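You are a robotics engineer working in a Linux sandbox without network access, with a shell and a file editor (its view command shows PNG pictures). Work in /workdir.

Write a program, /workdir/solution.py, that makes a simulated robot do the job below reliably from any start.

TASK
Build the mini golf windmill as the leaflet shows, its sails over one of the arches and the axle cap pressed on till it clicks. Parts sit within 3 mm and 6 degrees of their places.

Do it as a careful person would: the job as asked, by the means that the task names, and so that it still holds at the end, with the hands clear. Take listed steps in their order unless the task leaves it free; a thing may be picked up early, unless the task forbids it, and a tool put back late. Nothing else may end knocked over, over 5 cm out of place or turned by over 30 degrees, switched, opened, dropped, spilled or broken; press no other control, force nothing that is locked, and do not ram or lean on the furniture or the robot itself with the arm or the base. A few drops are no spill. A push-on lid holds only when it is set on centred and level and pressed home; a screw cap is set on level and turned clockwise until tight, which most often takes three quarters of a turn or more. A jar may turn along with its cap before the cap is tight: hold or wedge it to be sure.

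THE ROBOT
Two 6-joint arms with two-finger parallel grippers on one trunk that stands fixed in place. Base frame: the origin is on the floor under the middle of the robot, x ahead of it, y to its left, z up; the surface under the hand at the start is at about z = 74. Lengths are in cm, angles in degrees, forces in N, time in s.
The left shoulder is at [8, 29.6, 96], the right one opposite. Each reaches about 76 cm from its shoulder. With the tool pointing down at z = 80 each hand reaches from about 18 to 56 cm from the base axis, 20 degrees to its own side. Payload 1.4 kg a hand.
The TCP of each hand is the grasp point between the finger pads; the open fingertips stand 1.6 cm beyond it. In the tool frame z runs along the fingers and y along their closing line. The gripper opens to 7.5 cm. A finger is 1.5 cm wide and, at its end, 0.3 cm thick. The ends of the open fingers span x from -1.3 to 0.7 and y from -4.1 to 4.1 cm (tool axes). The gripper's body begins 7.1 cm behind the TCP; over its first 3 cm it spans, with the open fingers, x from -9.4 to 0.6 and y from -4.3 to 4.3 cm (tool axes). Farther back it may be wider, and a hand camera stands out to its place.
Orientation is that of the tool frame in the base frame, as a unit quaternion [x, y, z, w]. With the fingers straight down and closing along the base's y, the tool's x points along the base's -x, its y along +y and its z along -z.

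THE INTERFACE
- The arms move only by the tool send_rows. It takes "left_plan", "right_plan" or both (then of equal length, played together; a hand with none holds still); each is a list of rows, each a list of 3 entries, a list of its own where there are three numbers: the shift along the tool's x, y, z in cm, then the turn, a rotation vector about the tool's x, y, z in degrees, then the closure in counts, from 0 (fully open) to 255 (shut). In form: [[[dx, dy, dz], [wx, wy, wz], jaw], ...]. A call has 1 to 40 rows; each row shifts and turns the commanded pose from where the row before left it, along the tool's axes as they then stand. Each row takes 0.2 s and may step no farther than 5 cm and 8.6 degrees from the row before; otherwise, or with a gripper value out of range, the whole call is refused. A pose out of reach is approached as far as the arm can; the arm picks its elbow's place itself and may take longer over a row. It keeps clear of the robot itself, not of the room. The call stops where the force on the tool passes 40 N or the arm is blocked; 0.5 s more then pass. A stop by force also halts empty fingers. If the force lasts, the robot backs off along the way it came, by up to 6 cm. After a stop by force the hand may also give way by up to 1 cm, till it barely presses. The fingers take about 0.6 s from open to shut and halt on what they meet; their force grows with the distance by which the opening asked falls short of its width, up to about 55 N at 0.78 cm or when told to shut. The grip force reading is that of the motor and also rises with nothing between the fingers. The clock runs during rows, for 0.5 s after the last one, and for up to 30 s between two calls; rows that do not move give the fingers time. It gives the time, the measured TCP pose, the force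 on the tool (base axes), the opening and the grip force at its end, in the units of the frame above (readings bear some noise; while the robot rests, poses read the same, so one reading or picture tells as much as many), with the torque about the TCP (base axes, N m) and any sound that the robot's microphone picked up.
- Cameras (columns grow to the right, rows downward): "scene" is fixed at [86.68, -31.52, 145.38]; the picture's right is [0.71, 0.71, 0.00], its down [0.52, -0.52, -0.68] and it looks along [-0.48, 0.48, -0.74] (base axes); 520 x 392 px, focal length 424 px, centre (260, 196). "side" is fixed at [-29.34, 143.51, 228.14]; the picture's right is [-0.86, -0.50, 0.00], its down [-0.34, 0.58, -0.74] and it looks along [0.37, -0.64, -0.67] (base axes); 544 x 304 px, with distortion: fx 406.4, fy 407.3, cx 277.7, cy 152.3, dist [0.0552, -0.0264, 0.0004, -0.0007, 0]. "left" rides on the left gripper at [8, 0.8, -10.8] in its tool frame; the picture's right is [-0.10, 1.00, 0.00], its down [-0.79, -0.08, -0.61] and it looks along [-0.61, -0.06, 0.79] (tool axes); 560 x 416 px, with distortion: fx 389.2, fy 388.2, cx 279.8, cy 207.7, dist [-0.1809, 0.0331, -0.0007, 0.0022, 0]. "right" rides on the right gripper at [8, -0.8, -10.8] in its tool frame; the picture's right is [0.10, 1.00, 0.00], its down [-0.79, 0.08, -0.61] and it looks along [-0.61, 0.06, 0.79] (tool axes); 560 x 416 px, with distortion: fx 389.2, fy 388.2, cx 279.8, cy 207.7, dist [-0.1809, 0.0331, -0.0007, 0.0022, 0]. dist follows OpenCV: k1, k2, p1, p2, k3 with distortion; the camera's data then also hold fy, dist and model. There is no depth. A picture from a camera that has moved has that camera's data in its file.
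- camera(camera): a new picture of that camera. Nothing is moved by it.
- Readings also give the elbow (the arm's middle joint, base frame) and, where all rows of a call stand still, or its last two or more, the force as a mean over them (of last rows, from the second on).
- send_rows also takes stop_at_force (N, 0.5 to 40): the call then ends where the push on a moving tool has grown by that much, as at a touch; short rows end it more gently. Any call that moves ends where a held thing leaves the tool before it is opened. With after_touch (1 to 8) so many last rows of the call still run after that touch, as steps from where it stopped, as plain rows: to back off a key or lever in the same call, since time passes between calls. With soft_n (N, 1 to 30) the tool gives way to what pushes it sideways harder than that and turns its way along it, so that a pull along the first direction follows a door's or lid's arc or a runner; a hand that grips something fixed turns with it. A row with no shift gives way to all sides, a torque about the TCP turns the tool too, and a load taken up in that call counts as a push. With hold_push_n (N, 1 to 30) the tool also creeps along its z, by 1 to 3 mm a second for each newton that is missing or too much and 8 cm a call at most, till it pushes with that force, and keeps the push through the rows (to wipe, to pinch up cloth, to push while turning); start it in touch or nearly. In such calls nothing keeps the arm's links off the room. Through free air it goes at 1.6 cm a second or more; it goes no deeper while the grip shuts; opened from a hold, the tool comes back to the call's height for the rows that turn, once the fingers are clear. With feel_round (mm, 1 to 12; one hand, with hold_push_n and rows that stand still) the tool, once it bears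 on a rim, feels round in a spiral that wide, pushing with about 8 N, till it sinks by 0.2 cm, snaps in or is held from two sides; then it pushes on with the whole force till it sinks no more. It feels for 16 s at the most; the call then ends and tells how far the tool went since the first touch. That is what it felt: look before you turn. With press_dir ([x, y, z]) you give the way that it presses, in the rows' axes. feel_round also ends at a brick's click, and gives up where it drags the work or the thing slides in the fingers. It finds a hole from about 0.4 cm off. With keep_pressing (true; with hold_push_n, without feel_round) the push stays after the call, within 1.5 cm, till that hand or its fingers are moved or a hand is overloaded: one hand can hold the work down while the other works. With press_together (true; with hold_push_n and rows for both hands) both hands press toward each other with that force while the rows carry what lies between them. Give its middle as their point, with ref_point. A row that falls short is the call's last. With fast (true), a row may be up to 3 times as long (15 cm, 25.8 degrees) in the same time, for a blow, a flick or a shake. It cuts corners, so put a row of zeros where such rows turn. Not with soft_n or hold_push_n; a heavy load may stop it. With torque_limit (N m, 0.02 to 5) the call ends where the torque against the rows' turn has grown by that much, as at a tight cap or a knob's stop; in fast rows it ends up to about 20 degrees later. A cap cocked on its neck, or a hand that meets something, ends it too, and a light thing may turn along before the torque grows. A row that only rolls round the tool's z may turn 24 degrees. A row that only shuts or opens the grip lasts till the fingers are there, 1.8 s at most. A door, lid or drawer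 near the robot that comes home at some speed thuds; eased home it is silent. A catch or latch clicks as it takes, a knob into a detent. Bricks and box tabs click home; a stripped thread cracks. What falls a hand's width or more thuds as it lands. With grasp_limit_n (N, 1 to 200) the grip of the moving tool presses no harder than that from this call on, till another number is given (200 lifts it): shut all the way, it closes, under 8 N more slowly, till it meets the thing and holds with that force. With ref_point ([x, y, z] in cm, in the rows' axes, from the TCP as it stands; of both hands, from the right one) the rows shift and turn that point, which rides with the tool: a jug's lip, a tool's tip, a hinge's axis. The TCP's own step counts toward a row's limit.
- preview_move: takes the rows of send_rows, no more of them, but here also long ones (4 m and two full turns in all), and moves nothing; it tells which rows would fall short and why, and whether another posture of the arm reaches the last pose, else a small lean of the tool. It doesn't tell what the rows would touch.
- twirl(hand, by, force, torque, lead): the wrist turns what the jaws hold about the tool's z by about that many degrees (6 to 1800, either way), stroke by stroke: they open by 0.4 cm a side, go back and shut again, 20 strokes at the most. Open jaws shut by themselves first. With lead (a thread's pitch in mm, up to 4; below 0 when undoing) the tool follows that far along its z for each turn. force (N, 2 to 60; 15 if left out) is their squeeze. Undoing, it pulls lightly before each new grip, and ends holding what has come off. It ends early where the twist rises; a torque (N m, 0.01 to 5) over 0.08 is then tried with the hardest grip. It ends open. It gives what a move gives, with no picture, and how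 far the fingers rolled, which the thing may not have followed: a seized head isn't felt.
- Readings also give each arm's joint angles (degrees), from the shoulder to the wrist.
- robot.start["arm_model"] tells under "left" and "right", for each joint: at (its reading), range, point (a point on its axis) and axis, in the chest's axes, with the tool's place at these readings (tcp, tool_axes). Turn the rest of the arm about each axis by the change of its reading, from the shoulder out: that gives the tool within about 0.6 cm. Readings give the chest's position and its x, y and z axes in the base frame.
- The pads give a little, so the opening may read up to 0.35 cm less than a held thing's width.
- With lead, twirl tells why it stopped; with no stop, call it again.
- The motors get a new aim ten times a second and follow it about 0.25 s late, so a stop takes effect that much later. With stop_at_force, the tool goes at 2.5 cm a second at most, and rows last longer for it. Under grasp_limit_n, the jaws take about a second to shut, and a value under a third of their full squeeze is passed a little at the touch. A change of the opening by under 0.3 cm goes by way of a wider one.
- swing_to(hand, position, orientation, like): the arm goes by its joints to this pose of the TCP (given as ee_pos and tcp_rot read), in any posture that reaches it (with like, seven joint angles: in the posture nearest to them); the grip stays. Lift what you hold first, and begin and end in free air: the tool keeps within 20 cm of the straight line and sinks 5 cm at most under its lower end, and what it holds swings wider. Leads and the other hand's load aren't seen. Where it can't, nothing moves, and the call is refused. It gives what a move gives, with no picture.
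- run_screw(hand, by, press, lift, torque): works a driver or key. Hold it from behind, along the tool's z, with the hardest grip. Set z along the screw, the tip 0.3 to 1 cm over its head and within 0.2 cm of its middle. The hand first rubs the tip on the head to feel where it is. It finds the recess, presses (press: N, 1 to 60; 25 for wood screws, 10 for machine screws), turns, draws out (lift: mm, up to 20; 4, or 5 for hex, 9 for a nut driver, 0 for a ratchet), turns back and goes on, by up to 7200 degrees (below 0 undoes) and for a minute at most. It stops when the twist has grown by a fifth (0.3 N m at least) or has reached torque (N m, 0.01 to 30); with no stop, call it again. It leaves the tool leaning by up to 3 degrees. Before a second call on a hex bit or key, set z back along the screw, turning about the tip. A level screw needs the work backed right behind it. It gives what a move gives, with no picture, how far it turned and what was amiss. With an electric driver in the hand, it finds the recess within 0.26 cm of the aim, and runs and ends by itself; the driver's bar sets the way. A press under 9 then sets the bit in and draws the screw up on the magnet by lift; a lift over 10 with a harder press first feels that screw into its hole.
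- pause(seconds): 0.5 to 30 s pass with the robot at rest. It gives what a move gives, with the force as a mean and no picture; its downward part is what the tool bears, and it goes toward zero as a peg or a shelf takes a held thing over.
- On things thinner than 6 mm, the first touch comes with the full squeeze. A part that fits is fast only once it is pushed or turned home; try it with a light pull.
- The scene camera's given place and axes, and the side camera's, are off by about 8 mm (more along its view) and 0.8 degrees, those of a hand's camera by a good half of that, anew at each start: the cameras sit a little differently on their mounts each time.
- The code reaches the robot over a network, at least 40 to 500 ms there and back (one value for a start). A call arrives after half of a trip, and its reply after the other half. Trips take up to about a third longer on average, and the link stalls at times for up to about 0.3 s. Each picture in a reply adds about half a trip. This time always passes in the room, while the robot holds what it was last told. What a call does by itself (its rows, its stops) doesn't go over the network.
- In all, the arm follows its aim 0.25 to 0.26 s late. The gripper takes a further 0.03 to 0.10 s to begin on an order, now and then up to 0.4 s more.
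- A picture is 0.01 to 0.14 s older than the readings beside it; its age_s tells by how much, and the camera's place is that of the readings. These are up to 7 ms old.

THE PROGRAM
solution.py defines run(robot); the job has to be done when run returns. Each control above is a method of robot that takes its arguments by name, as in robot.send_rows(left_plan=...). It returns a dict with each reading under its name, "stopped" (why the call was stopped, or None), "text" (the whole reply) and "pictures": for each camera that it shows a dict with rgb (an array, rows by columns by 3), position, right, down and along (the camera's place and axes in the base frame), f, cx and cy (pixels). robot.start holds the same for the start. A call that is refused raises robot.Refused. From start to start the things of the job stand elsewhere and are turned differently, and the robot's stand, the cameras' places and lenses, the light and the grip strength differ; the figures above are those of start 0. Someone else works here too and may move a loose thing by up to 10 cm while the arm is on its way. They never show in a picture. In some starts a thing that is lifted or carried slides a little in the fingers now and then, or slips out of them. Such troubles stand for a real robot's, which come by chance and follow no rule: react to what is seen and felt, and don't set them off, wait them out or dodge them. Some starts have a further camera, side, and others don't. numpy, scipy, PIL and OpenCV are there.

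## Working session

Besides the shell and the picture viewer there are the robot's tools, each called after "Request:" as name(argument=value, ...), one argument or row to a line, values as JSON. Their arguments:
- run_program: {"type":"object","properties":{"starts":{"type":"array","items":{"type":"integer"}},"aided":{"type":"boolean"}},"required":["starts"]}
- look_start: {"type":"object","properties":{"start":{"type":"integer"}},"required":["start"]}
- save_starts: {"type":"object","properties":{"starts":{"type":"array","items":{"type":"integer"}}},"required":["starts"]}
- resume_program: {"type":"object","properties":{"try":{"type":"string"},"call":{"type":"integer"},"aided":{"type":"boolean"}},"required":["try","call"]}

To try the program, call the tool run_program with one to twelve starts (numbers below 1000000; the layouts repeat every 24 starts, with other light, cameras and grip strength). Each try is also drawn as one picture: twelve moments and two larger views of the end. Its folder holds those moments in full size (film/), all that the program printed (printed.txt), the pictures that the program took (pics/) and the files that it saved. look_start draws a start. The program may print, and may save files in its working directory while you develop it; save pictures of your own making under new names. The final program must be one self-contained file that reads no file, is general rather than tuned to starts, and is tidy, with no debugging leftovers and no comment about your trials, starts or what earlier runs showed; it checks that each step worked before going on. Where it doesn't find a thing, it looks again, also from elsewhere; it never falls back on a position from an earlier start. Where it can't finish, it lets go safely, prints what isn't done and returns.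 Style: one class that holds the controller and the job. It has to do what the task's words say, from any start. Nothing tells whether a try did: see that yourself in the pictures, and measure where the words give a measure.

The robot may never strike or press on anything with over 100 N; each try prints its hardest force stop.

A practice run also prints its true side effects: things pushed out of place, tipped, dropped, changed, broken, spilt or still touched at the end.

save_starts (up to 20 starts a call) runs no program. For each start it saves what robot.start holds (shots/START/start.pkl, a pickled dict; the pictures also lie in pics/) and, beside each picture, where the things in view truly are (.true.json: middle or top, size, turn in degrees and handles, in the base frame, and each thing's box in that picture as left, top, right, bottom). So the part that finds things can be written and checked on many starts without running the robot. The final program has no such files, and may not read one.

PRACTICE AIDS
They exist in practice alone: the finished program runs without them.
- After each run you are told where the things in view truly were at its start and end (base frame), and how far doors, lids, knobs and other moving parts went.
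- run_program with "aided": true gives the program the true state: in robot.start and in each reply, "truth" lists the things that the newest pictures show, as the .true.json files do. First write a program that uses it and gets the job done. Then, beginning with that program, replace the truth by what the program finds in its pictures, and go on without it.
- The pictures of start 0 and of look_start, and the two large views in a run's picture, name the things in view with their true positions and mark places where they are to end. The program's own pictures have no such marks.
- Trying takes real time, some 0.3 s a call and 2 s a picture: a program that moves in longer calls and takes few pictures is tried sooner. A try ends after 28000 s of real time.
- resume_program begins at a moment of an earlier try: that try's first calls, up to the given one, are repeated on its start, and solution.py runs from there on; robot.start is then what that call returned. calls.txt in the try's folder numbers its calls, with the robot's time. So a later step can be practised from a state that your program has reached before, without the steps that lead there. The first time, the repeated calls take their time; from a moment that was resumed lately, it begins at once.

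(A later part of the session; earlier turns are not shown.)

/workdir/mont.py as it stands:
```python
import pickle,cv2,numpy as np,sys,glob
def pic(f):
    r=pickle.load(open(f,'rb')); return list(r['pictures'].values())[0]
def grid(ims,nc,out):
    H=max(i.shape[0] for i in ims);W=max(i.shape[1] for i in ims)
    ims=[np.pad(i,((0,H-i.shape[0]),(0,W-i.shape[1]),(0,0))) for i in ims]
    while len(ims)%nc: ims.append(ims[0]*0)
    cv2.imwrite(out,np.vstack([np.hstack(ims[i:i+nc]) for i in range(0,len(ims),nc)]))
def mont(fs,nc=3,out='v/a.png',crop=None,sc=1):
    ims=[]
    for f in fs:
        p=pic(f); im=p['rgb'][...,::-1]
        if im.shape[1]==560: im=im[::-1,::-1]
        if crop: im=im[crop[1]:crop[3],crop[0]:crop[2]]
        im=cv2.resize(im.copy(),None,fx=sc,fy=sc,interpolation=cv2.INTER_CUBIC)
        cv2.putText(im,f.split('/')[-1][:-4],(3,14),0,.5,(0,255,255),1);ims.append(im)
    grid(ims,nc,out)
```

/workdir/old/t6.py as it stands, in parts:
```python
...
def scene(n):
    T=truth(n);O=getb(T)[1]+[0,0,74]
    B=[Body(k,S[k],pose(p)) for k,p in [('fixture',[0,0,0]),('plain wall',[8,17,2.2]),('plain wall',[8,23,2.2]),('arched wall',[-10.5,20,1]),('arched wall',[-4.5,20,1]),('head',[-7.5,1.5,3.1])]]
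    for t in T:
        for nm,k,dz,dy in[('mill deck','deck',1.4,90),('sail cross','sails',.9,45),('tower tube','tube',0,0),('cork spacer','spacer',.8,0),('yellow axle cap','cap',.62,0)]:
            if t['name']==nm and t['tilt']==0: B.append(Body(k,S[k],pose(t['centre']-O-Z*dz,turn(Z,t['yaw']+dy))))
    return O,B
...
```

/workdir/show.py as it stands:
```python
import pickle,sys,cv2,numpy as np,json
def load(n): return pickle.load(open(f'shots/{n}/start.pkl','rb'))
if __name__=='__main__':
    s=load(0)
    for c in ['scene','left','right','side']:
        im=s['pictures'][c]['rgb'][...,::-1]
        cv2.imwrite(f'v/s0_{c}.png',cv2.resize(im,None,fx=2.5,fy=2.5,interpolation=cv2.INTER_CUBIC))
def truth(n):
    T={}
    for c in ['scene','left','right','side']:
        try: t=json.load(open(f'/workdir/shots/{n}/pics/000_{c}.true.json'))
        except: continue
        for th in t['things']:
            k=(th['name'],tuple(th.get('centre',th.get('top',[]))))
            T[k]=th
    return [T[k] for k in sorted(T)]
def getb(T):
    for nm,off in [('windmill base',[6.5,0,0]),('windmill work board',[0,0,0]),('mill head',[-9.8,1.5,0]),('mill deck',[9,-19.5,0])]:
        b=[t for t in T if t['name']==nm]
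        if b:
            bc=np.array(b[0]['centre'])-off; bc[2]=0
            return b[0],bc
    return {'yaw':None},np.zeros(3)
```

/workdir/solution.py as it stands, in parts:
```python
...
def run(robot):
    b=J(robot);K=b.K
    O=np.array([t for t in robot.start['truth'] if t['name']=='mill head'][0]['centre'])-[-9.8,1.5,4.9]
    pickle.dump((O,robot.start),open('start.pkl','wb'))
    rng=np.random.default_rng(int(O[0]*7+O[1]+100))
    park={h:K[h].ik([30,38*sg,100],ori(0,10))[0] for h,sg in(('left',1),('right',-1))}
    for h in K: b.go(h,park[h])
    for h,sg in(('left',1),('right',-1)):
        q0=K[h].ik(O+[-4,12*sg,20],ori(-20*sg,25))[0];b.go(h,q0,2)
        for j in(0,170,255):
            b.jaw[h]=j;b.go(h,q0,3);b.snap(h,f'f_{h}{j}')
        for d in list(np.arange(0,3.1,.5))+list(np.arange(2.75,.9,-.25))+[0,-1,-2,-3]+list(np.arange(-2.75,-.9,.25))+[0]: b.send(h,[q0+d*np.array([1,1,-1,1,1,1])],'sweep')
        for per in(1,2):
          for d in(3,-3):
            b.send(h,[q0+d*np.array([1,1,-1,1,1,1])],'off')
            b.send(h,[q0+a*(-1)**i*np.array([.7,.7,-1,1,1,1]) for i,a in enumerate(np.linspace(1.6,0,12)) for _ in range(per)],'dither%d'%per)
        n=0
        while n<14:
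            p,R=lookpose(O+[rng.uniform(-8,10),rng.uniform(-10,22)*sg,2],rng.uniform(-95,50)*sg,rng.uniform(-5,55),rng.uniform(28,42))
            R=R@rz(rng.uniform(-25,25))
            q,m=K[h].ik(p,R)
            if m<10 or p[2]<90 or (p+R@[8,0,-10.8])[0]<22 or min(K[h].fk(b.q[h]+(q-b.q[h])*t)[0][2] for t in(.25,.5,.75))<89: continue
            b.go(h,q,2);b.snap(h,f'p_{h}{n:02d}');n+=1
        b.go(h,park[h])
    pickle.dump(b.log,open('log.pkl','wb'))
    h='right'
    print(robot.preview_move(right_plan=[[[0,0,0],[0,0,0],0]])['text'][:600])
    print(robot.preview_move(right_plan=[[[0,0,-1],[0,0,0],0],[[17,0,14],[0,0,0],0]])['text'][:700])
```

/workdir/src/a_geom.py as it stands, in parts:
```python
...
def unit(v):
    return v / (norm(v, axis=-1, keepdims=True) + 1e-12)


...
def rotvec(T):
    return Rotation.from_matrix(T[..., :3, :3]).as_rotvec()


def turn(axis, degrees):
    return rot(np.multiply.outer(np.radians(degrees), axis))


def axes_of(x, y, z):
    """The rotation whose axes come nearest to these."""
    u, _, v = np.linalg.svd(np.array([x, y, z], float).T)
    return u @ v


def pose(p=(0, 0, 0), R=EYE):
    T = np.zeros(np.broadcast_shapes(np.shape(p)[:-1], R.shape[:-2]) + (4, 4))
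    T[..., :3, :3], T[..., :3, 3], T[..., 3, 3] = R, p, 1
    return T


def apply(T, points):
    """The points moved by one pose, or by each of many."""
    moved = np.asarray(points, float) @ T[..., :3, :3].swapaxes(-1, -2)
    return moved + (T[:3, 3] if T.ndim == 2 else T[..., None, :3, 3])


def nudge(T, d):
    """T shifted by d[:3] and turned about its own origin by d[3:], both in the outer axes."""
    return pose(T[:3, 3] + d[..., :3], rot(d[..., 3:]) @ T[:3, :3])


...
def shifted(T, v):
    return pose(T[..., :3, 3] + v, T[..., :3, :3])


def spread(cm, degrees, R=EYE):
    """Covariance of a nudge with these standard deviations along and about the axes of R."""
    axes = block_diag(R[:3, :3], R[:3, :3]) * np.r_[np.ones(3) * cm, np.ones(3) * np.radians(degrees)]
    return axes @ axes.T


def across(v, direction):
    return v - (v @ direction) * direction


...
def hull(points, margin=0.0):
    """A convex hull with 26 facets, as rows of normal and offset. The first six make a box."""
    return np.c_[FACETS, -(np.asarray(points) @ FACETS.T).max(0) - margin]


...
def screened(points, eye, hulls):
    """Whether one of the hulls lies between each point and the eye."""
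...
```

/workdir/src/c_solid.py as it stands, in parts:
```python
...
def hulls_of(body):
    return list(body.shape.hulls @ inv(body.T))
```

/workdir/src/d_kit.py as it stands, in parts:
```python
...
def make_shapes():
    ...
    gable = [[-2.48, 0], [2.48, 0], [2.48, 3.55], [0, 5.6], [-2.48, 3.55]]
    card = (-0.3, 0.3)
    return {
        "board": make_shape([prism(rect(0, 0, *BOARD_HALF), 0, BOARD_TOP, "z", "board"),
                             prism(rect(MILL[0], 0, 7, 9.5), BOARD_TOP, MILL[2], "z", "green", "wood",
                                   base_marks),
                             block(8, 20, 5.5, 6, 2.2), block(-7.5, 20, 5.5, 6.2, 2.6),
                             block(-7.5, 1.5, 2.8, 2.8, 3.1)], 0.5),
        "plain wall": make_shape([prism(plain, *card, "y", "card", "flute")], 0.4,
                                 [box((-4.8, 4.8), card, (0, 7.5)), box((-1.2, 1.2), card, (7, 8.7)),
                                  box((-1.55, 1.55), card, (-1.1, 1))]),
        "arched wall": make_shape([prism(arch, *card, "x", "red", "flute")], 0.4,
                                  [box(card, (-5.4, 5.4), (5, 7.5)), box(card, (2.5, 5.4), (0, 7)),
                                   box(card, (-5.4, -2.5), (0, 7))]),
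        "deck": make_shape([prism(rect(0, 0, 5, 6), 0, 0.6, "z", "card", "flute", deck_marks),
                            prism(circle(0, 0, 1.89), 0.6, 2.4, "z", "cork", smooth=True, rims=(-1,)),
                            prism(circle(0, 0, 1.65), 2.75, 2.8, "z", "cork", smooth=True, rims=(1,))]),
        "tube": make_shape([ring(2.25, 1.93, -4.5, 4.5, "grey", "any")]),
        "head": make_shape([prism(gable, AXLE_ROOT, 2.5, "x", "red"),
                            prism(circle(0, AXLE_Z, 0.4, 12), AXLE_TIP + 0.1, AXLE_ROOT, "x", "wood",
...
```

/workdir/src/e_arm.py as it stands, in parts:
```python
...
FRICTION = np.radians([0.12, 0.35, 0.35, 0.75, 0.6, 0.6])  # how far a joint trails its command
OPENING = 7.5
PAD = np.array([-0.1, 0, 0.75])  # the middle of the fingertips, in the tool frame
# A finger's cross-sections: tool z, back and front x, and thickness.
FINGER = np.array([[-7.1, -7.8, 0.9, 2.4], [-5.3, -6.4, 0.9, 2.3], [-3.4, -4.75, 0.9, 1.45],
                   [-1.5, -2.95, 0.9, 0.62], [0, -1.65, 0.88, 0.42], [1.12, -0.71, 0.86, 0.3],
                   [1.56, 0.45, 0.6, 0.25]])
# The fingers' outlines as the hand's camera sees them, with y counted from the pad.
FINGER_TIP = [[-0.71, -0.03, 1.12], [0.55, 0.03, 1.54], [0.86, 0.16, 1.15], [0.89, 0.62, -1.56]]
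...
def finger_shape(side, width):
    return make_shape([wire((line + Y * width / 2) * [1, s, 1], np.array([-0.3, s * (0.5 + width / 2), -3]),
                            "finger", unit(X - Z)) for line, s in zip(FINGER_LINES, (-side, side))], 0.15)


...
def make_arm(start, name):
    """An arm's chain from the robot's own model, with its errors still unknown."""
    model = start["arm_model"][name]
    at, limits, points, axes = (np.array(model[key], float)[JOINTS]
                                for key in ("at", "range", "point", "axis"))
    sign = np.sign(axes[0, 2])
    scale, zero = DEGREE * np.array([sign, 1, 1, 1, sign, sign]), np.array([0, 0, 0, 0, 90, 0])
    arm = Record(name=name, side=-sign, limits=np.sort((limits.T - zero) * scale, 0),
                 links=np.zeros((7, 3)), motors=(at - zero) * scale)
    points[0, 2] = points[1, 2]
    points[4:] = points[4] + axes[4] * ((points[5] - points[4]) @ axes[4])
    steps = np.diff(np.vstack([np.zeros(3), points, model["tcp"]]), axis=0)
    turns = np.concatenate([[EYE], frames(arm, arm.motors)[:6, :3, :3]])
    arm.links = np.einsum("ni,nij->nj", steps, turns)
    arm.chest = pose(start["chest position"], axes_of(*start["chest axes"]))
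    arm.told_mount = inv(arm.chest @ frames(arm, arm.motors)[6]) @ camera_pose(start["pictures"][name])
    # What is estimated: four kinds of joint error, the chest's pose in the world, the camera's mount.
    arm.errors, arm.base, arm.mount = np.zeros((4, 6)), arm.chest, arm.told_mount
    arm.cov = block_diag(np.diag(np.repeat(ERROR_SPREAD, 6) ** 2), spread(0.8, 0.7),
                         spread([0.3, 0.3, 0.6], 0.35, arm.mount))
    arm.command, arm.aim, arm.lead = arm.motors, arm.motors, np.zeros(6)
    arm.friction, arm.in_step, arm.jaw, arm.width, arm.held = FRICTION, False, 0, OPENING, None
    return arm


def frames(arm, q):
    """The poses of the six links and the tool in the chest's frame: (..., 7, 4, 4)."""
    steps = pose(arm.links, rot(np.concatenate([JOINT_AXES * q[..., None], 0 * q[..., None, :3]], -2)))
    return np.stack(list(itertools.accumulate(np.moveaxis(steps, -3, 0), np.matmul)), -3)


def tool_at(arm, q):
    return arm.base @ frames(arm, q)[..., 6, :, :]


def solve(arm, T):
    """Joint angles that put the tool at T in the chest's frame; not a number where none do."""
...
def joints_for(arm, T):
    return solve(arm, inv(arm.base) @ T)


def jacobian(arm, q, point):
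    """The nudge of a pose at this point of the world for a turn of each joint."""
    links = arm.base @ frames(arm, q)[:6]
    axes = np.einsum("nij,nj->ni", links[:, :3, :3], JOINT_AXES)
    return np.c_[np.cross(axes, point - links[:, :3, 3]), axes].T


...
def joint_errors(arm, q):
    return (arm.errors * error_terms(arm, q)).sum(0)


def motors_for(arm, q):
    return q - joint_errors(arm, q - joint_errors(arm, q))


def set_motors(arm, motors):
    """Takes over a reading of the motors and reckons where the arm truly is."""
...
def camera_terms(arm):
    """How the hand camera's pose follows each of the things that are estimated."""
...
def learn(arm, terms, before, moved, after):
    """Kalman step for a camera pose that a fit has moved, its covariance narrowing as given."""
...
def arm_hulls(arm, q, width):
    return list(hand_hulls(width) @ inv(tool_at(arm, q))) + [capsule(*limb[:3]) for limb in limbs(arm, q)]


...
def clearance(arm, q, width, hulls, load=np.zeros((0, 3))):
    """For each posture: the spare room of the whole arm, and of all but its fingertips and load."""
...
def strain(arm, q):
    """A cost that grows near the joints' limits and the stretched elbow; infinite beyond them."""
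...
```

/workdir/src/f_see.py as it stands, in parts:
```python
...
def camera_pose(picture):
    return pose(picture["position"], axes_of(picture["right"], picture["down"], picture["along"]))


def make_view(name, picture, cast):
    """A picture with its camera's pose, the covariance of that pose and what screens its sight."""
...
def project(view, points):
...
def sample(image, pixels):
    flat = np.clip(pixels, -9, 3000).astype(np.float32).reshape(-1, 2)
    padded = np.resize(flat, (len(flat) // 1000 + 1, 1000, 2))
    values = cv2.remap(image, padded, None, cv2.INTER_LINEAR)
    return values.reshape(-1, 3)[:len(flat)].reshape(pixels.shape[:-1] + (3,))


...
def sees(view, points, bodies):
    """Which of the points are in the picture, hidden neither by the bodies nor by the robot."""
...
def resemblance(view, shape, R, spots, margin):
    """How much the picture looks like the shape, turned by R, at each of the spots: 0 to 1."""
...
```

View /workdir/v/a.png

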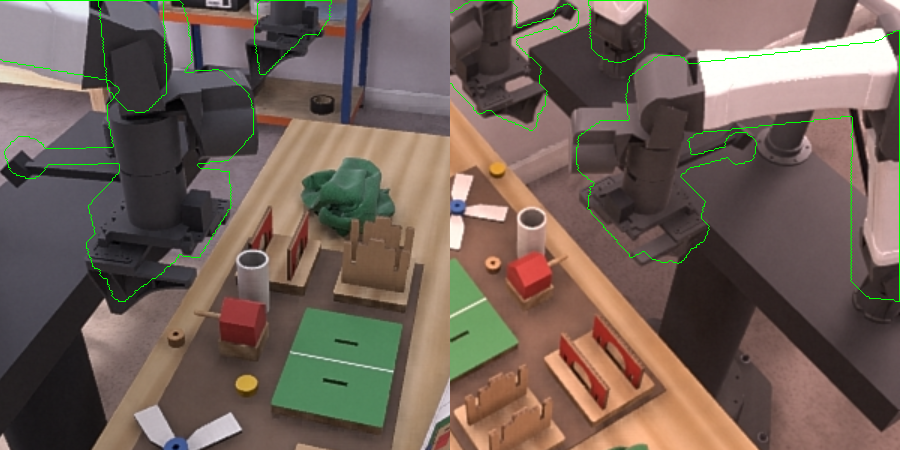

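```bash
cd /workdir && python3 - <<'EOF'
import re
s=open('src/e_arm.py').read()
s=s.replace("""FINGER = np.array([[-7.1, -7.8, 0.9, 2.4], [-5.3, -6.4, 0.9, 2.3], [-3.4, -4.75, 0.9, 1.45],
                   [-1.5, -2.95, 0.9, 0.62], [0, -1.65, 0.88, 0.42], [1.12, -0.71, 0.86, 0.3],
                   [1.56, 0.45, 0.6, 0.25]])""","""FINGER = np.array([[-8, -9.4, 0.9, 2.4], [-6, -9.4, 0.9, 2.4], [-5.3, -6.4, 0.9, 2.3],
                   [-3.4, -4.75, 0.9, 1.45], [-1.5, -2.95, 0.9, 0.62], [0, -1.65, 0.88, 0.42],
                   [1.12, -0.71, 0.86, 0.3], [1.56, 0.45, 0.6, 0.25]])""")
s=s.replace("""    arm.told_mount = inv(arm.chest @ frames(arm, arm.motors)[6]) @ camera_pose(start["pictures"][name])
""","""    tool = pose(start[name + "_ee_pos"], arm.chest[:3, :3] @ axes_of(*model["tool_axes"]))
    arm.told_mount = inv(tool) @ camera_pose(start["pictures"][name])
""")
s=s.replace("""    arm.friction, arm.in_step, arm.jaw, arm.width, arm.held = FRICTION, False, 0, OPENING, None
""","""    arm.friction = np.array([-FRICTION, FRICTION])
    arm.in_step, arm.jaw, arm.width, arm.held = False, 0, OPENING, None
""")
s=s.replace("spread(0.8, 0.7),\n","spread([1.8, 1.8, 0.5], [0.7, 0.9, 1]),\n")
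open('src/e_arm.py','w').write(s)
EOF
cat > src/g_parts.py <<'EOF'
# ---------------------------------------------------------------- the leaflet's steps

def spins(count):
    return pose(R=turn(Z, np.arange(count) * 360 / count))


def pinches(point, closing, width, tilts, cost=0.0, floor=None, down=-Z):
    """Grasps of a point along the closing line, the fingers tilted about that line: the tool's
    pose in the part's frame, the width and a cost. With `floor`, the fingertips reach that level."""
    grasps = []
    for z, y in itertools.product(turn(closing, np.array(tilts)) @ down, (closing, -closing)):
        R = axes_of(np.cross(y, z), y, z)
        T = pose(point - R @ PAD, R)
        if floor is not None:
            T = shifted(T, down * (floor * down[2] - (apply(T, FINGER_TIP) @ down).max()))
        grasps.append((T, width, cost))
    return grasps


def make_body(name, kind, T=None, **fields):
    return Record(name=name, kind=kind, shape=SHAPES[kind], T=T, cov=spread(0.05, 0.5), share=0.0,
                  expected=0.0, **fields)


def make_part(name, kind, grasps, twins, rests, on, seat, gates, tip, push, rack=None):
    """A part that goes, along its own -z, to `seat` in the frame of the body `on`.

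    `twins` are the turns that leave it the same, `rests` the ways it can lie loose, `gates` the
    distances from the seat at which it has to find an opening, `tip` the level of its leading end,
    `push` the force that seats it, and `rack` its place in the board's racks, if it has one.
    """
    poses, widths, costs = map(np.array, zip(*grasps))
    return make_body(name, kind, None if rack is None else pose(rack), grasps=poses, widths=widths,
                     costs=costs, twins=twins, round=len(twins) > 2, rests=rests, on=on, seat=seat,
                     gates=gates, tip=Z * tip, push=push, done=False)


def make_parts():
    all_round, steep = np.arange(-180, 180, 10), np.arange(-60, 61, 10)
    flips = pose(R=turn(X, np.array([0, 180])))
    either_end = (flips[:, None] @ spins(24)).reshape(-1, 4, 4)
    on_side, upside_down = turn(X, 90), turn(X, 180)
    plain = [grasp for x, z, cost in [(0, 6.2, 0), (1.5, 6.2, 0.1), (-1.5, 6.2, 0.1)]
             for grasp in pinches([x, 0, z], Y, 0.6, np.arange(-70, 71, 10), cost)]
    arched = [grasp for y in (-4.2, -2.2, -1.1, 0, 1.1, 2.2, 4.2)
              for grasp in pinches([0, y, 6.4], X, 0.6, np.arange(-80, 81, 10), 0.05 * y * y)]
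    deck = [grasp for R in turn(Z, np.arange(0, 180, 15))
            for grasp in pinches([0, 0, 2], R @ Y, 3.78, steep, floor=0.85)]
    tube = [grasp for z in (1, 2.6) for grasp in pinches([0, 0, z], Y, 4.5, np.arange(0, 101, 10))]
    head = pinches([0, 0, 1.9], Y, 4.96, all_round)
    spacer = pinches([0, 0, 0], Y, 2.4, np.arange(0, 61, 10), floor=-0.5)
    sails = pinches([0, 0, 1], Y, 2.8, np.arange(0, 41, 10), floor=0.8)
    cap = pinches([0, 0, 1], Y, 2.8, np.arange(0, 41, 10), floor=0.22)

    def on_axle(x):
        return pose([AXLE_ROOT - x, 0, AXLE_Z], turn(Y, -90))

    return [
        make_part("first plain wall", "plain wall", plain, spins(2), [on_side], "board",
                  pose(MILL + Y * WALL_Y), [1.1], -1.1, 6, rack=(8, 17, 2.2)),
        make_part("second plain wall", "plain wall", plain, spins(2), [on_side], "board",
                  pose(MILL - Y * WALL_Y), [1.1], -1.1, 6, rack=(8, 23, 2.2)),
        make_part("first arched wall", "arched wall", arched, spins(2), [turn(Y, 90)], "board",
                  pose(MILL + X * ARCH_X), [7.5, 3.75], 0, 6, rack=(-4.5, 20, 1)),
        make_part("second arched wall", "arched wall", arched, spins(2), [turn(Y, 90)], "board",
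                  pose(MILL - X * ARCH_X), [7.5, 3.75], 0, 6, rack=(-10.5, 20, 1)),
        make_part("deck", "deck", deck, spins(2), [EYE], "board",
                  pose(MILL + Z * WALL_HEIGHT), [1.2], 0, 6),
        make_part("tube", "tube", tube, either_end, [EYE, on_side], "deck",
                  pose(Z * 5.1), [2.2], -4.5, 6),
        make_part("head", "head", head, spins(1), [on_side, on_side.T], "tube",
                  pose(Z * 4.5), [2.0], -2.0, 6, rack=(-7.5, 1.5, 3.1)),
        make_part("spacer", "spacer", spacer, either_end, [EYE, on_side], "head",
                  on_axle(0.8), [4.6], -0.8, 2),
        make_part("sails", "sails", sails, spins(24), [EYE, upside_down], "head",
                  on_axle(1.6), [3.0], 0, 2),
        make_part("cap", "cap", cap, spins(24), [EYE, on_side], "head",
                  on_axle(3.6), [1.0], 0, 10),
    ]


EOF
cat > src/h_class.py <<'EOF'
# ---------------------------------------------------------------- the job

Trouble = RuntimeError


class WindmillBuilder:
    """Controls both arms and carries out the leaflet's steps."""

    def __init__(self, robot):
        self.robot = robot
        self.rng = np.random.default_rng(0)
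        self.arms = {name: make_arm(robot.start, name) for name in ("left", "right")}
        self.fixed = {name: None for name in robot.start["pictures"] if name not in self.arms}
        self.casts = {}
        self.board, self.parts = make_body("board", "board", pose()), make_parts()
        self.bodies = {body.name: body for body in [self.board] + self.parts}
        self.read(robot.start)

    # ------------------------------------------------------------ moving

    def other(self, arm):
        return self.arms["left" if arm.name == "right" else "right"]

    def read(self, reply):
        self.reply = reply
        for arm in self.arms.values():
            R = Rotation.from_quat(reply[arm.name + "_tcp_rot"]).as_matrix()
            set_motors(arm, solve(arm, inv(arm.chest) @ pose(reply[arm.name + "_ee_pos"], R)))
            arm.width, arm.force = reply[arm.name + "_width"], np.array(reply[arm.name + "_wrist_force"])

    @staticmethod
    def rows(arm, commands):
        poses = frames(arm, np.vstack([arm.command, commands]))[:, 6]
        return {arm.name + "_plan": [[step[:3, 3].tolist(), np.degrees(rotvec(step)).tolist(), arm.jaw]
                                     for step in inv(poses[:-1]) @ poses[1:]]}

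    def send(self, arm, commands, **options):
        """Sends commands for the motors as rows of tool steps."""
        low, high = arm.limits + [[DEGREE], [-DEGREE]]
        commands = np.clip(commands, np.maximum(low, [-9, -9, 18 * DEGREE, -9, -9, -9]), high)
        for chunk in np.array_split(commands, (len(commands) + 39) // 40):
            self.read(self.robot.send_rows(**self.rows(arm, chunk), **options))
            arm.command = chunk[-1]
            self.log("send", arm.name, len(chunk), "lag", (arm.command - arm.motors) / DEGREE, "F", arm.force, "w", arm.width, self.reply["stopped"], lvl=2)  #dbg
            if self.reply["stopped"]:
                arm.command, arm.aim, arm.lead, arm.in_step = arm.motors, arm.motors, np.zeros(6), False
                raise Trouble(f"the {arm.name} arm was stopped: {self.reply['stopped']}")

    def get_in_step(self, arm):
        """Gives the arm a command in absolute terms, from which later rows are counted."""
        T = arm.chest @ frames(arm, arm.motors)[6]
        arm.command = arm.motors
        self.read(self.robot.swing_to(hand=arm.name, position=T[:3, 3].tolist(),
                                      orientation=Rotation.from_matrix(T[:3, :3]).as_quat().tolist()))
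        arm.aim, arm.lead, arm.in_step = arm.motors, arm.command - arm.motors, True
        self.log("in step", arm.name, arm.lead / DEGREE, self.reply["t"])  #dbg

    def drive(self, arm, path, extra=0.0, touching=False):
        """Moves through true joint angles, each command leading by what its joint's friction takes.
        In free air, what the joints still lack at the end tells that friction anew."""
        start, commands = arm.motors, []
        for q in path:
            aim = motors_for(arm, q)
            arm.lead = np.clip(arm.lead + 12 * (aim - arm.aim), np.minimum(arm.lead, arm.friction[0]),
                               np.maximum(arm.lead, arm.friction[1]))
            arm.aim = aim
            commands.append(aim + arm.lead)
        self.send(arm, np.array(commands) + extra)
        self.log("  miss", (arm.motors - arm.aim) / DEGREE, "moved", (arm.motors - start) / DEGREE, lvl=2)  #dbg
        if not touching:
            lag = np.clip(arm.command - arm.motors, -FRICTION - 0.6 * DEGREE, FRICTION + 0.6 * DEGREE)
            pulled = np.array([arm.lead <= arm.friction[0], arm.lead >= arm.friction[1]])
            moved = abs(arm.motors - start) > 0.25 * DEGREE
            arm.friction = arm.friction + 0.35 * (lag - arm.friction) * pulled * moved
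            arm.aim, arm.lead = arm.motors, lag

    def glide(self, arm, goal, speed=4.0, **options):
        """Moves the tool along a straight line, at so many cm a second."""
        start = tool_at(arm, arm.aim + joint_errors(arm, arm.aim))
        d = gap(goal, start)
        count = int(max(norm(d[:3]) / (0.2 * speed), norm(d[3:]) / (3 * DEGREE))) + 1
        path = joints_for(arm, nudge(start, np.linspace(0, d, count + 1)[1:]))
        if not np.isfinite(path).all():
            raise Trouble("the straight way is out of reach")
        self.drive(arm, path, **options)

    def settle(self, arm, goal, point, way, within=0.04):
        """Brings a point of the tool onto its line of approach. The wrist does the fine work,
        because the big joints move in jerks."""
        weights = np.diag([1, 1, 1, 1.5, 1.5, 1.5]) - 0.85 * block_diag(np.outer(way, way), 0 * EYE)
        for _ in range(5):
            miss = gap(goal @ pose(point), arm.tool @ pose(point))
            self.log("  settle", dg(miss), lvl=2)  #dbg
            if norm(across(miss[:3], way)) < within and abs(miss[:3] @ way) < 0.3:
                break
            free = slice(3 if norm(miss[:3]) < 0.3 else 0, 6)
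            J = weights @ jacobian(arm, arm.q, apply(arm.tool, point))[:, free]
            q = arm.q.copy()
            q[free] += np.linalg.solve(J.T @ J + 4 * np.eye(J.shape[1]), J.T @ weights @ miss)
            self.drive(arm, [q])

    def grip(self, arm, width, **options):
        arm.jaw = int(np.clip(255 * (1 - width / OPENING), 0, 255))
        self.send(arm, np.array([arm.command] * 2), **options)

    # ------------------------------------------------------------ planning moves

    def obstacles(self, *without):
        """The table, the robot's stand, the leaflet's easel and every thing whose place is known."""
        left, right = (apply(arm.base, arm.links[0]) for arm in self.arms.values())
        y = unit(across(left - right, Z))
        stand = inv(pose((left + right) / 2, axes_of(np.cross(y, Z), y, Z)))
        hulls = [box((-99, 99), (-99, 99), (-50, 0)),
                 box((-30, 10), (-42, 42), (-18, -11.5)) @ stand, box((-10, -2), (-4, 4), (-18, 60)) @ stand,
                 box((0, 30), (-25, 25), (-20, 32)) @ inv(pose(17 * X, turn(Y, 28.8)))]
        held = [arm.held for arm in self.arms.values()]
        return hulls + [h for body in self.known() if body not in held + list(without)
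                        for h in hulls_of(body)]

    @staticmethod
    def clutter():
        """The table beyond the board's ends, where other things may lie."""
        heap = np.array([[x, y, z] for x in (-15, 35) for y, z in ((29, 0), (29, 2), (35, 8), (70, 8))])
        return [hull(heap), hull(heap * [1, -1, 1])]

    def load(self, arm):
        points = apply(arm.grip, arm.held.shape.points) if arm.held else np.zeros((0, 3))
        return points[::len(points) // 120 + 1]

    def route(self, arm, goal):
        """Postures between which the arm can go to the goal in straight lines of its joints."""
        other = self.other(arm)
        hulls = self.obstacles() + self.clutter() + arm_hulls(other, other.q, other.width)

        def room(q):
            return clearance(arm, q, arm.width, hulls, self.load(arm))[0]

        ends = np.array([arm.q, goal])
        room_at_ends = room(ends)

        def clear(a, b):
            line = np.linspace(a, b, int(norm(b - a) / (2 * DEGREE)) + 3)
            need = (room_at_ends - 0.1 + 5 * norm(line[:, None] - ends, axis=2)).min(1).clip(None, 1.8)
            return all((room(line[some]) > need[some]).all() for some in (slice(1, None, 5), slice(None)))

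        if clear(*ends):
            return [goal]
        middles = tool_at(arm, ends[0] + self.rng.random((400, 1)) * (goal - ends[0]))
        vias = joints_for(arm, shifted(middles, self.rng.normal([-3, 0, 9], [7, 8, 6], (400, 3))))
        vias = vias + self.rng.normal(0, 0.3, vias.shape) * self.rng.random((400, 1)) * [0, 0, 0, 1, 1, 1]
        vias = vias[strain(arm, vias) < 0.7]
        vias = vias[room(vias) > 3]
        lengths = norm((vias[:, None] - ends) * [2, 2, 2, 1, 1, 0.5], axis=2).sum(1)
        firsts, lasts = [], []
        for via in vias[np.argsort(lengths)][:120:2]:
            first, last = clear(ends[0], via), clear(goal, via)
            if first and last:
                return [via, goal]
            firsts, lasts = firsts + [via] * first, lasts + [via] * last
        for first, last in itertools.product(firsts[:6], lasts[:6]):
            if clear(first, last):
                return [first, last, goal]
        raise Trouble(f"the {arm.name} arm has no free way")

    def travel(self, arm, goal):
        """Goes to a posture through free air."""
        if not arm.in_step:
            self.get_in_step(arm)
        stops, path = [arm.q] + self.route(arm, goal), []
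        for a, b in zip(stops, stops[1:]):
            poses = tool_at(arm, np.linspace(a, b, 11))
            steps = inv(poses[:-1]) @ poses[1:]
            count = 3 + int(10 * max(norm(steps[:, :3, 3], axis=1).max() / 3.2,
                                     norm(rotvec(steps), axis=1).max() / (6 * DEGREE)))
            pace = np.minimum(3, 1 + np.minimum(np.arange(count), np.arange(count)[::-1])).cumsum()
            path += list(a + np.outer(pace / pace[-1], b - a))
        some = path[::-(len(path) // 30 + 1)][::-1]
        preview = self.robot.preview_move(**self.rows(arm, [motors_for(arm, q) for q in some]))
        self.log("travel", arm.name, len(stops) - 1, len(path), goal / DEGREE, tool_at(arm, goal)[:3, 3])  #dbg
        if "every row is in reach" not in preview["text"]:
            self.log(preview["text"][:400], lvl=0)  #dbg
            raise Trouble(f"the {arm.name} arm can't go the planned way")
        self.drive(arm, path)

    def viewpoint(self, arm, target, prefer, distances=(26, 33), avoid=()):
        """A posture from which the hand's camera sees the target. `prefer` gives a cost for each
        direction from the target to the camera."""
        grid = np.meshgrid(np.arange(0, 360, 20), [10, 22, 35, 50, 65, 80], np.arange(-120, 121, 30), distances)
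        azimuth, elevation, roll, away = (g.ravel() + self.rng.uniform(-2, 2, g.size) for g in grid)
        sight = turn(Z, azimuth) @ turn(Y, 90 + elevation) @ turn(Z, roll)
        R, back = sight @ turn(Y, 28), -sight[:, :, 2]
        q = joints_for(arm, pose(target + back * away[:, None] - R @ arm.mount[:3, 3], R))
        cost = strain(arm, q) + prefer(back) + 0.015 * away + 0.08 * np.nan_to_num(norm(q - arm.q, axis=1))
        best = np.argsort(cost)[:min(250, np.isfinite(cost).sum())]
        if len(best):
            other = self.other(arm)
            hulls = arm_hulls(other, other.q, other.width) + list(avoid)
            room = clearance(arm, q[best], arm.width, self.obstacles() + self.clutter() + hulls,
                             self.load(arm))[0]
            for i in best[room > 3]:
                if not screened(target + back[[i]] * 5, target + back[i] * away[i], hulls)[0]:
                    return q[i]
        raise Trouble(f"the {arm.name} hand has no place to look from")

    # ------------------------------------------------------------ looking

    def known(self):
        return [body for body in self.bodies.values() if body.T is not None]

    def picture(self, name):
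        view = make_view(name, self.robot.camera(camera=name)["pictures"][name], self.casts.get(name, 0))
        arm = self.arms.get(name)
        if arm:
            view.T, terms = arm.tool @ arm.mount, camera_terms(arm)
            view.cov = terms @ arm.cov @ terms.T + spread(0.025, 0.09)
        elif self.fixed[name]:
            view.T, view.cov = self.fixed[name].T, self.fixed[name].cov + spread(0.03, 0.02)
        view.screens = [h @ view.T for arm in self.arms.values() for h in arm_hulls(arm, arm.q, arm.width)]
        return view

    def balance(self, view):
        """Takes the camera's colour cast from the board and the green of the base."""
        casts = []
        for colour, middle, half in (("board", Z * BOARD_TOP, [14, 26, 0]), ("green", MILL, [6, 9, 0])):
            points = middle + 0.01 * Z + self.rng.uniform(-1, 1, (300, 3)) * half
            points = points[sees(view, points, self.known())]
            if len(points) > 40:
                tones = np.median(sample(view.tones, project(view, points)), 0)
                casts.append(tones - COLOURS[colour][:3])
        if len(casts) == 2:
            self.casts[view.name] = np.mean(casts, 0)
            view.tones -= self.casts[view.name]

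    def calibrate(self, arm, view):
        """Finds how the camera sits on its mount from the outline of the open fingers."""
        own = Record(**{**vars(view), "T": arm.mount, "cov": arm.cov[30:, 30:] + spread(0.04, 0.1),
                        "screens": []})
        before = own.cov
        fingers = Record(name="fingers", shape=finger_shape(arm.side, arm.width), T=pose(),
                         cov=spread(0.002, 0.01))
        fit([own], [fingers], seek=[own])
        self.log("mount", arm.name, round(own.share, 2), dg(gap(own.T, arm.told_mount)))  #dbg
        if own.share > 0.85:
            learn(arm, np.eye(36)[30:], before, gap(own.T, arm.mount), own.cov)
        return own.share > 0.85

    def look(self, *names, seek=()):
        """Takes pictures and fits the cameras and all known things to them. The things in `seek`
        may be as far off as their covariances say."""
        views, bodies, trusted = [self.picture(name) for name in names], self.known(), []
        self.board.cov = spread(0.002, 0.005)
        for part in bodies[1:]:
            part.cov = part.cov + spread(0.03, [0.3, 0.3, 0 if part.kind == "tube" else 0.3], part.T)
        priors = [(view.T, view.cov) for view in views]
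        fit(views, bodies, seek=views + list(seek))
        for view, (T, cov) in zip(views, priors):
            self.log("look", view.name, "%.2f of %d" % (view.share, view.expected), dg(gap(view.T, T)), view=view)  #dbg
            if view.share < 0.55 or view.expected < 20:
                view.T, view.cov = T, cov
                continue
            trusted.append(view)
            if view.name not in self.casts:
                self.balance(view)
            if view.name in self.fixed:
                self.fixed[view.name] = view
                continue
            arm = self.arms[view.name]
            held, arm.held = arm.held, None
            learn(arm, camera_terms(arm), cov, gap(view.T, T), view.cov)
            arm.held = held
        for arm in self.arms.values():
            if arm.held:
                arm.grip = inv(arm.tool) @ arm.held.T
        self.log("   ", " ".join("%s %.2f/%d" % (b.name[:2] + b.kind[:4], b.share, b.expected) for b in bodies if b.expected > 3))  #dbg
        return trusted

    def look_at(self, arm, target, direction=Z, distances=(33, 40)):
        self.travel(arm, self.viewpoint(arm, target, lambda back: 3 * (1 - back @ unit(direction)), distances))
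        return self.look(arm.name)

    def ground(self, xy):
        """The height of the table, the board or the block on it under each place."""
        height = np.zeros(len(xy))
        for solid in self.board.shape.solids:
            height[((xy > solid.outline.min(0)) & (xy < solid.outline.max(0))).all(1)] = solid.high
        return height

    def detect(self, part, views, middle=(0, 0), half=(24, 38)):
        """Searches the views for a loose part in each way that it can lie. True if it is found."""
        part.T = None
        others, points = self.known(), part.shape.points
        centre = (points.min(0) + points.max(0)) / 2
        size = norm(points - centre, axis=1).max()
        margin = np.clip(0.12 * size, 0.22, 0.55)
        xy = np.stack(np.meshgrid(*(m + np.arange(-h, h, 1.5 * margin) for m, h in zip(middle, half))), -1)
        xy = xy.reshape(-1, 2)
        for rest in part.rests:
            height = -((points - centre) @ rest[2]).min()
            spots = np.c_[xy, self.ground(xy) + height]
            seen = [sees(view, spots + 0.5 * height * Z, others) for view in views]
            upright = abs(rest[2, 2]) > 0.9
            period = {"sails": 90, "deck": 180}.get(part.kind, 1) if upright else 360 / (1 + part.round)
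            guesses = []
            for R in turn(Z, np.arange(0, period, np.degrees(2 * margin / size))) @ rest:
                total, weight = np.zeros(len(xy)), np.full(len(xy), 0.15)
                for view, here in zip(views, seen):
                    sharpness = np.minimum(1, view.focal[0] / norm(spots[here] - view.T[:3, 3], axis=1) / 10)
                    total[here] += sharpness * resemblance(view, part.shape, R, spots[here] - R @ centre, margin)
                    weight[here] += sharpness
                scores = total / weight
                guesses += [(scores[i], pose(spots[i] - R @ centre, R)) for i in np.argsort(-scores)[:60]]
            guesses.sort(key=lambda guess: -guess[0])
            tried = []
            for score, T in guesses:
                if len(tried) < 5 and all(norm(apply(T, centre) - apply(t.T, centre)) > 1.5 for t in tried):
                    trial = make_body("trial", part.kind, T, score=score)
                    for _ in range(2):
                        trial.cov = spread([margin, margin, 0.25], [7, 7, 7])
                        fit([Record(**vars(view)) for view in views], [trial], others, seek=[trial])
                    tried.append(trial)
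            self.log("detect", part.name, *["| %s %.2f %.2f/%d" % (t.T[:3, 3].round(1), t.score, t.share, t.expected) for t in tried])  #dbg
            best = max(tried, key=lambda trial: trial.share * (trial.expected > 15) + trial.score)
            if best.share > 0.62 and best.expected > 15 and best.score > 0.2:
                part.T, part.cov = best.T, best.cov
                return True
        return False

    def find_board(self):
        """Lays the world frame on the board as a fixed camera sees it."""
        xy = np.array(list(itertools.product(np.arange(24, 62, 1.3), np.arange(-26, 26, 1.3))))
        spots, turns = np.c_[xy, np.full(len(xy), TABLE)], turn(Z, np.arange(-16, 17, 4))
        views, trials = [self.picture(name) for name in self.fixed], []
        for view in views:
            scores = np.array([resemblance(view, self.board.shape, R, spots, 1.0) for R in turns])
            best = np.unravel_index(scores.argmax(), scores.shape)
            trial = make_body("board", "board", pose(spots[best[1]], turns[best[0]]))
            for _ in range(2):
                trial.cov = spread(1.2, [0.8, 0.8, 2.5])
                racked = [make_body(p.name, p.kind, trial.T @ p.T) for p in self.known()[1:]]
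                fit([Record(**{**vars(view), "cov": spread(0.01, 0.01)})], [trial], racked, seek=[trial])
            self.log("board", view.name, trial.T[:3, 3], rotvec(trial.T) / DEGREE, "%.2f %.2f/%d" % (scores.max(), trial.share, trial.expected))  #dbg
            trials.append(trial)
        best = max(trials, key=lambda trial: (trial.share - 0.5) * trial.expected)
        if best.share < 0.6 or best.expected < 40:
            return False
        world = inv(pose([*best.T[:2, 3], TABLE], rot(Z * rotvec(best.T))))
        for view in views:
            view.T, view.cov = world @ view.T, spread(1.3, 0.8)
            self.fixed[view.name] = view
        for arm in self.arms.values():
            arm.base = world @ arm.base
            set_motors(arm, arm.motors)
        return True

    def survey(self):
        """Finds the board, calibrates both hands on it and finds the loose parts."""
        if not self.find_board():
            raise Trouble("the work board was not found")
        for arm in self.arms.values():
            self.withdraw(arm)
        views = self.look(*self.fixed)
        for arm in self.arms.values():
            calibrated = 0
            for target, direction in (([2, 10, 0], [-0.3, 0.1, 1]), ([-11, 4, 0], [0.1, 0.3, 1]),
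                                      ([-8, 25, 0], [0, -0.1, 1]), ([9, 24, 0], [-0.6, 0.2, 1])):
                mirror = np.array([1, arm.side, 1])
                seen = self.look_at(arm, target * mirror, direction * mirror)
                if seen and calibrated < 3:
                    calibrated += self.calibrate(arm, seen[0])
                views += seen
            self.withdraw(arm)
        self.views = views  #dbg
        for name in ("sails", "deck", "tube", "cap", "spacer"):
            self.detect(self.bodies[name], views)

    def withdraw(self, arm):
        """Takes the hand up and to its own side."""
        self.travel(arm, np.radians([arm.side * 10, -5, 100, 62, 0, 0]))
EOF
cat > dbg.py <<'EOF'

import pickle as _pk, time as _tm, os as _os, traceback as _tb
np.set_printoptions(precision=2, suppress=True, linewidth=200)
def dg(d): return np.r_[d[:3], np.degrees(d[3:])]
_L = Record(f=None, t0=_tm.process_time(), n=0, rec=[], truth={}, echo=0, views=[], O=None)
def _log(self, *a, lvl=1, view=None):
    s = " ".join(str(x) for x in a)
    if view is not None:
        _L.views.append((view.call, view.name, view.T, view.cov, np.array(view.screens, np.float32), {b.name: b.T for b in self.known()}, self.casts.get(view.name, 0)))
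        s += " #%d" % view.call
    if _L.f: _L.f.write("%d %4d %5.0f %s\n" % (lvl, _L.n, _tm.process_time() - _L.t0, s)); _L.f.flush()
    if lvl <= _L.echo: print(s)
WindmillBuilder.log = _log
_picture = WindmillBuilder.picture
def _pic(self, name):
    v = _picture(self, name); v.call = _L.n; return v
WindmillBuilder.picture = _pic
class _Proxy:
    def __init__(s, r):
        s.r = r; s.start = r.start; s.Refused = r.Refused; _L.rec.append(("start", {}, r.start)); s.note(r.start)
    def note(s, rep):
        for t in rep.get("truth", []):
            _L.truth.setdefault(t["name"], []).append((_L.n, t))
            if t["name"] == "windmill base" and _L.O is None: _L.O = np.array(t["centre"]) - [6.5, 0, 1.5]
    def __getattr__(s, k):
        def f(**kw):
            _L.n += 1
            try: rep = getattr(s.r, k)(**kw)
            except s.Refused as e:
                _L.rec.append((k, kw, str(e))); raise
            _L.rec.append((k, kw, rep)); s.note(rep)
            for line in rep.get("text", "").split("\n"):
                if "sound" in line or "click" in line: _log(None, "SOUND", line)
            return rep
        return f
def _save(self, tag):
    st = {k: v for k, v in vars(self).items() if k not in ("robot", "views", "reply", "parts", "bodies", "board", "fixed")}
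    fx = {k: Record(T=v.T, cov=v.cov) for k, v in self.fixed.items()}
    _pk.dump((st, fx, {p.name: (p.T, p.cov, p.done) for p in self.parts}, _L.O), open("state_%s.pkl" % tag.replace(" ", "_"), "wb"))
    self.log("STATE", tag, "call", _L.n, "t", self.reply["t"])
def _restore(self, path):
    st, fx, ps, _L.O = _pk.load(open(path, "rb"))
    vars(self).update(st); self.fixed = fx
    self.board, self.parts = make_body("board", "board", pose()), make_parts()
    self.bodies = {body.name: body for body in [self.board] + self.parts}
    for p in self.parts: p.T, p.cov, p.done = ps[p.name]
    for a in self.arms.values():
        if a.held: a.held = self.bodies[a.held.name]
WindmillBuilder.save = _save
def _tru(self, part):
    nm = {"plain wall": "plain mill wall", "arched wall": "arched mill wall", "deck": "mill deck", "tube": "tower tube", "head": "mill head", "spacer": "cork spacer", "sails": "sail cross", "cap": "yellow axle cap"}[part.kind]
    L = [t for n, t in _L.truth.get(nm, []) if n == _L.truth[nm][-1][0]]
    if not L or part.T is None or _L.O is None: return ""
    P = part.shape.points; c = apply(part.T, (P.min(0) + P.max(0)) / 2)
    t = min(L, key=lambda t: norm(t["centre"] - _L.O - c))
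    return "est-true %s true %s tilt %s yaw %s" % (c - (t["centre"] - _L.O), t["centre"] - _L.O, t["tilt"], t["yaw"])
WindmillBuilder.tru = _tru
def run(robot):
    _L.f = open("log.txt", "w"); _L.n = 0; _L.rec = []; _L.views = []; _L.truth = {}; _L.O = None; _L.t0 = _tm.process_time()
    try:
        if RESUME:
            b = WindmillBuilder.__new__(WindmillBuilder); b.robot = _Proxy(robot); b.reply = robot.start; _restore(b, RESUME)
        else: b = WindmillBuilder(_Proxy(robot))
        main(b)
    except Exception:
        s = _tb.format_exc(); print(s[-1200:]); _L.f.write(s)
    finally:
        _pk.dump((_L.rec, _L.views), open("rec.pkl", "wb")); _L.f.close()
RESUME = None
EOF
cat > build.py <<'EOF'
import sys,glob
src=''.join(open(f).read() for f in sorted(glob.glob('/workdir/src/*.py')))
if sys.argv[1]=='final': src=''.join(l for l in src.splitlines(True) if not l.rstrip().endswith('#dbg'))
else:
    src+=open('dbg.py').read()+open(sys.argv[1]).read()
    if len(sys.argv)>2: src+='\nRESUME=%r\n'%('/workdir/'+sys.argv[2])
compile(src,'solution.py','exec');open('solution.py','w').write(src)
EOF
cat > m1.py <<'EOF'
def main(b):
    b.survey(); b.save("survey")
    for p in b.parts[4:]: print(p.name, b.tru(p))
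    for a in b.arms.values(): print(a.name, a.errors[0]/DEGREE, a.friction.ravel()/DEGREE)
EOF
cat >> dev.py <<'EOF'
exec(open('/workdir/dbg.py').read())
class Still:
    Refused=ValueError
    def __init__(s,st): s.start=st
    def camera(s,camera): return s.start
class Replay:
    Refused=ValueError
    def __init__(s,rec): s.rec=rec;s.start=rec[0][2];s.i=0
    def __getattr__(s,k):
        def f(**kw):
            s.i+=1;_L.n=s.i;r=s.rec[s.i];assert r[0]==k,(s.i,r[0],k)
            if isinstance(r[2],str): raise s.Refused(r[2])
            return r[2]
        return f
def rundir(r): return sorted(glob.glob('/workdir/runs/%s'%r))[-1]
def loadrun(r): return pickle.load(open(rundir(r)+'/rec.pkl','rb'))
KIND={p.name:p.kind for p in make_parts()};KIND['board']='board'
def getview(R,call):
    c,name,T,cov,scr,B,cast=[v for v in R[1] if v[0]==call][-1]
    v=make_view(name,R[0][call][2]['pictures'][name],cast);v.T,v.cov,v.screens,v.call=T,cov,list(scr.astype(float)),call
    return v,[make_body(k,KIND[k],T) for k,T in B.items()]
EOF
cat > t2.py <<'EOF'
exec(open('dev.py').read())
out=[]
WindmillBuilder.log=lambda s,*a,**k:out.append(a)
for n in range(40):
    out.clear();b=WindmillBuilder(Still(load(n)));O=getb(truth(n))[1]+[0,0,74];t=time.time();ok=b.find_board()
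    print(n,ok,'%.1fs'%(time.time()-t),*['%s %s %.1f %s'%(a[1][:2],(a[2]-O).round(1),a[3][2],a[4]) for a in out])
EOF
python3 t2.py
```

```text
0 True 1.0s sc [-0.6 -0.3 -0.7] -0.2 0.46 0.94/363 si [0.8 2.3 0.1] 0.5 0.40 0.86/133
1 True 1.0s sc [-0.3 -0.3 -0.9] 0.2 0.42 0.95/277 si [ 0.8 -0.5 -0.4] -0.2 0.37 0.87/293
2 True 0.9s sc [ 0.4  0.1 -1.5] -0.1 0.48 0.96/319 si [-0.1  0.7  0. ] -0.2 0.45 0.87/279
3 True 1.0s sc [ 0.2 -0.3 -0.5] 0.3 0.53 0.96/298 si [-0.7 -0.3 -0.5] -0.1 0.32 0.90/122
4 True 0.9s sc [-0.7  1.1  0.1] 0.1 0.50 0.96/304 si [ 0.1 -0.8 -0.3] -0.1 0.35 0.89/265
5 True 1.0s sc [-0.7 -0.5  0.4] -0.3 0.50 0.98/417 si [0.1 0.3 0.2] 0.2 0.52 0.93/234
6 True 1.0s sc [-0.1 -0.1  0.4] -0.4 0.53 0.94/359 si [-0.6  0.3 -0.1] -0.5 0.40 0.84/278
7 True 1.0s sc [ 0.1 -0.3  1.3] 0.1 0.39 0.92/362 si [-0.   0.6 -0.5] -0.2 0.34 0.90/255
8 True 0.9s sc [-1.3  0.5  2.3] -1.1 0.43 0.85/209 si [-1.1  1.  -0.8] 0.3 0.44 0.94/224
9 True 0.9s sc [-0.3 -1.3 -0.9] 1.0 0.50 0.95/312 si [ 0.4 -0.1  0. ] -0.1 0.45 0.87/237
10 True 1.0s sc [-0.1 -1.1  1. ] 0.4 0.42 0.90/279 si [ 0.4  0.2 -1. ] -0.2 0.45 0.87/329
11 True 1.0s sc [-1.4  0.3 -0.1] -0.3 0.48 0.92/370 si [-0.2 -1.  -0.5] -0.2 0.31 0.93/135
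12 True 0.9s sc [-1.6 -1.9  1.1] -0.6 0.45 0.98/266 si [ 1.  -1.1  0.7] 0.2 0.38 0.78/270
13 True 1.0s sc [-0.1 -1.5  1.1] -0.4 0.31 0.88/268 si [0.3 0.7 0.4] -0.2 0.52 0.93/330
14 True 0.9s sc [ 0.2 -1.1  0.4] 0.3 0.50 0.98/335 si [-0.2  1.   0.3] 0.2 0.30 0.88/137
15 True 1.0s sc [-0.9  0.2 -1.1] 0.1 0.47 0.93/426 si [0.7 0.8 0.7] 0.3 0.33 0.81/229
16 True 0.9s sc [-0.5  1.  -1.4] -0.3 0.42 0.82/210 si [ 1.1 -0.9  0.3] -0.2 0.38 0.85/280
17 True 0.9s sc [-1.2  0.3 -0.6] 0.3 0.52 0.91/299 si [0.4 0.1 1.1] -0.1 0.37 0.90/184
18 True 0.9s sc [0.8 1.5 1.3] -0.3 0.52 0.94/356 si [-0.9  0.3  0.3] -0.2 0.33 0.94/134
19 True 0.9s sc [ 1.5 -1.  -0.3] 0.6 0.49 0.93/355 si [-0.5 -1.2 -0.2] -0.1 0.39 0.88/183
20 True 0.9s sc [0.1 0.2 0.4] 0.3 0.46 0.95/360 si [-2.1 -0.7  0.4] -0.7 0.28 0.91/74
21 True 0.9s sc [0.9 2.6 0.7] -0.3 0.46 0.94/422 si [ 0.2  0.2 -0.1] -0.4 0.44 0.88/291
22 True 0.9s sc [ 0.4 -1.   0.3] 0.2 0.51 0.94/315 si [-0.9 -1.9 -0.2] -0.9 0.31 0.86/84
23 True 0.9s sc [-0.5 -1.9 -0.5] -1.2 0.42 0.91/371 si [-0.7 -1.   0.7] -0.1 0.54 0.92/233
24 True 1.0s sc [-0.  -0.8 -0.1] 0.4 0.47 0.95/391 si [ 4.8 -1.7  0.2] 12.3 0.29 0.69/122
25 True 0.9s sc [-0.   0.8  1.3] -0.3 0.45 0.95/417 si [-0.7 -0.3 -0.2] -0.5 0.49 0.88/251
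26 True 0.9s sc [-0.4  0.  -0.2] 0.1 0.44 0.96/405 si [-0.2 -0.  -0.3] -0.2 0.29 0.91/125
27 True 0.9s sc [-1.1 -1.   1.8] -0.3 0.42 0.91/349 si [-4.3 -4.3 -0.4] 12.4 0.35 0.52/134
28 True 1.0s sc [-0.6 -1.3  0.2] -0.5 0.40 0.85/209 si [-0.1  0.6  0.5] 0.4 0.40 0.89/287
29 True 0.9s sc [-1.1 -0.6  0.1] 0.2 0.48 0.94/328 si [-0.2 -0.4  1.4] -0.2 0.38 0.89/147
30 True 1.0s sc [-1.4 -0.4 -1.2] -1.0 0.48 0.92/362 si [ 0.   0.7 -0.6] -0.0 0.41 0.89/219
31 True 1.0s sc [-0.6  1.6 -0. ] -0.2 0.39 0.91/323 si [-0.2  0.4  0.6] 0.2 0.51 0.93/213
32 True 1.0s sc [0.6 0.4 0.6] 0.2 0.44 0.91/422 si [-0.5 -0.8 -0.2] 0.1 0.25 0.94/111
33 True 1.1s sc [-3.5 -0.6 -1.3] -1.0 0.27 0.71/294 si [-0.5  0.7  0.6] 0.2 0.51 0.94/236
34 True 1.1s sc [-0.6  0.6 -0.7] 0.2 0.41 0.93/420 si [-0.9 -2.1  0. ] -0.3 0.42 0.89/269
35 True 1.1s sc [0.  1.4 0.2] -0.3 0.49 0.93/347 si [-0.2 -0.8 -1.3] -0.1 0.50 0.87/226
36 True 1.1s sc [ 1.1 -0.  -0.8] -0.2 0.47 0.93/360 si [-0.8 -6.2 -1.5] 3.1 0.39 0.51/263
37 True 1.1s sc [-0.4  0.1  1.3] 0.2 0.48 0.93/434 si [ 0.8 -0.3  0.9] 0.6 0.41 0.91/163
38 True 1.1s sc [ 2.4  0.3 -0.6] 0.0 0.44 0.94/273 si [-0.4  1.   0.7] -0.8 0.29 0.79/71
39 True 1.0s sc [-1.2 -0.6  0. ] 0.3 0.49 0.97/375 si [-0.5 -0.8 -0.1] 0.4 0.48 0.92/241
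```

```bash
cd /workdir && python3 build.py m1.py
```

```text
(no output)
```

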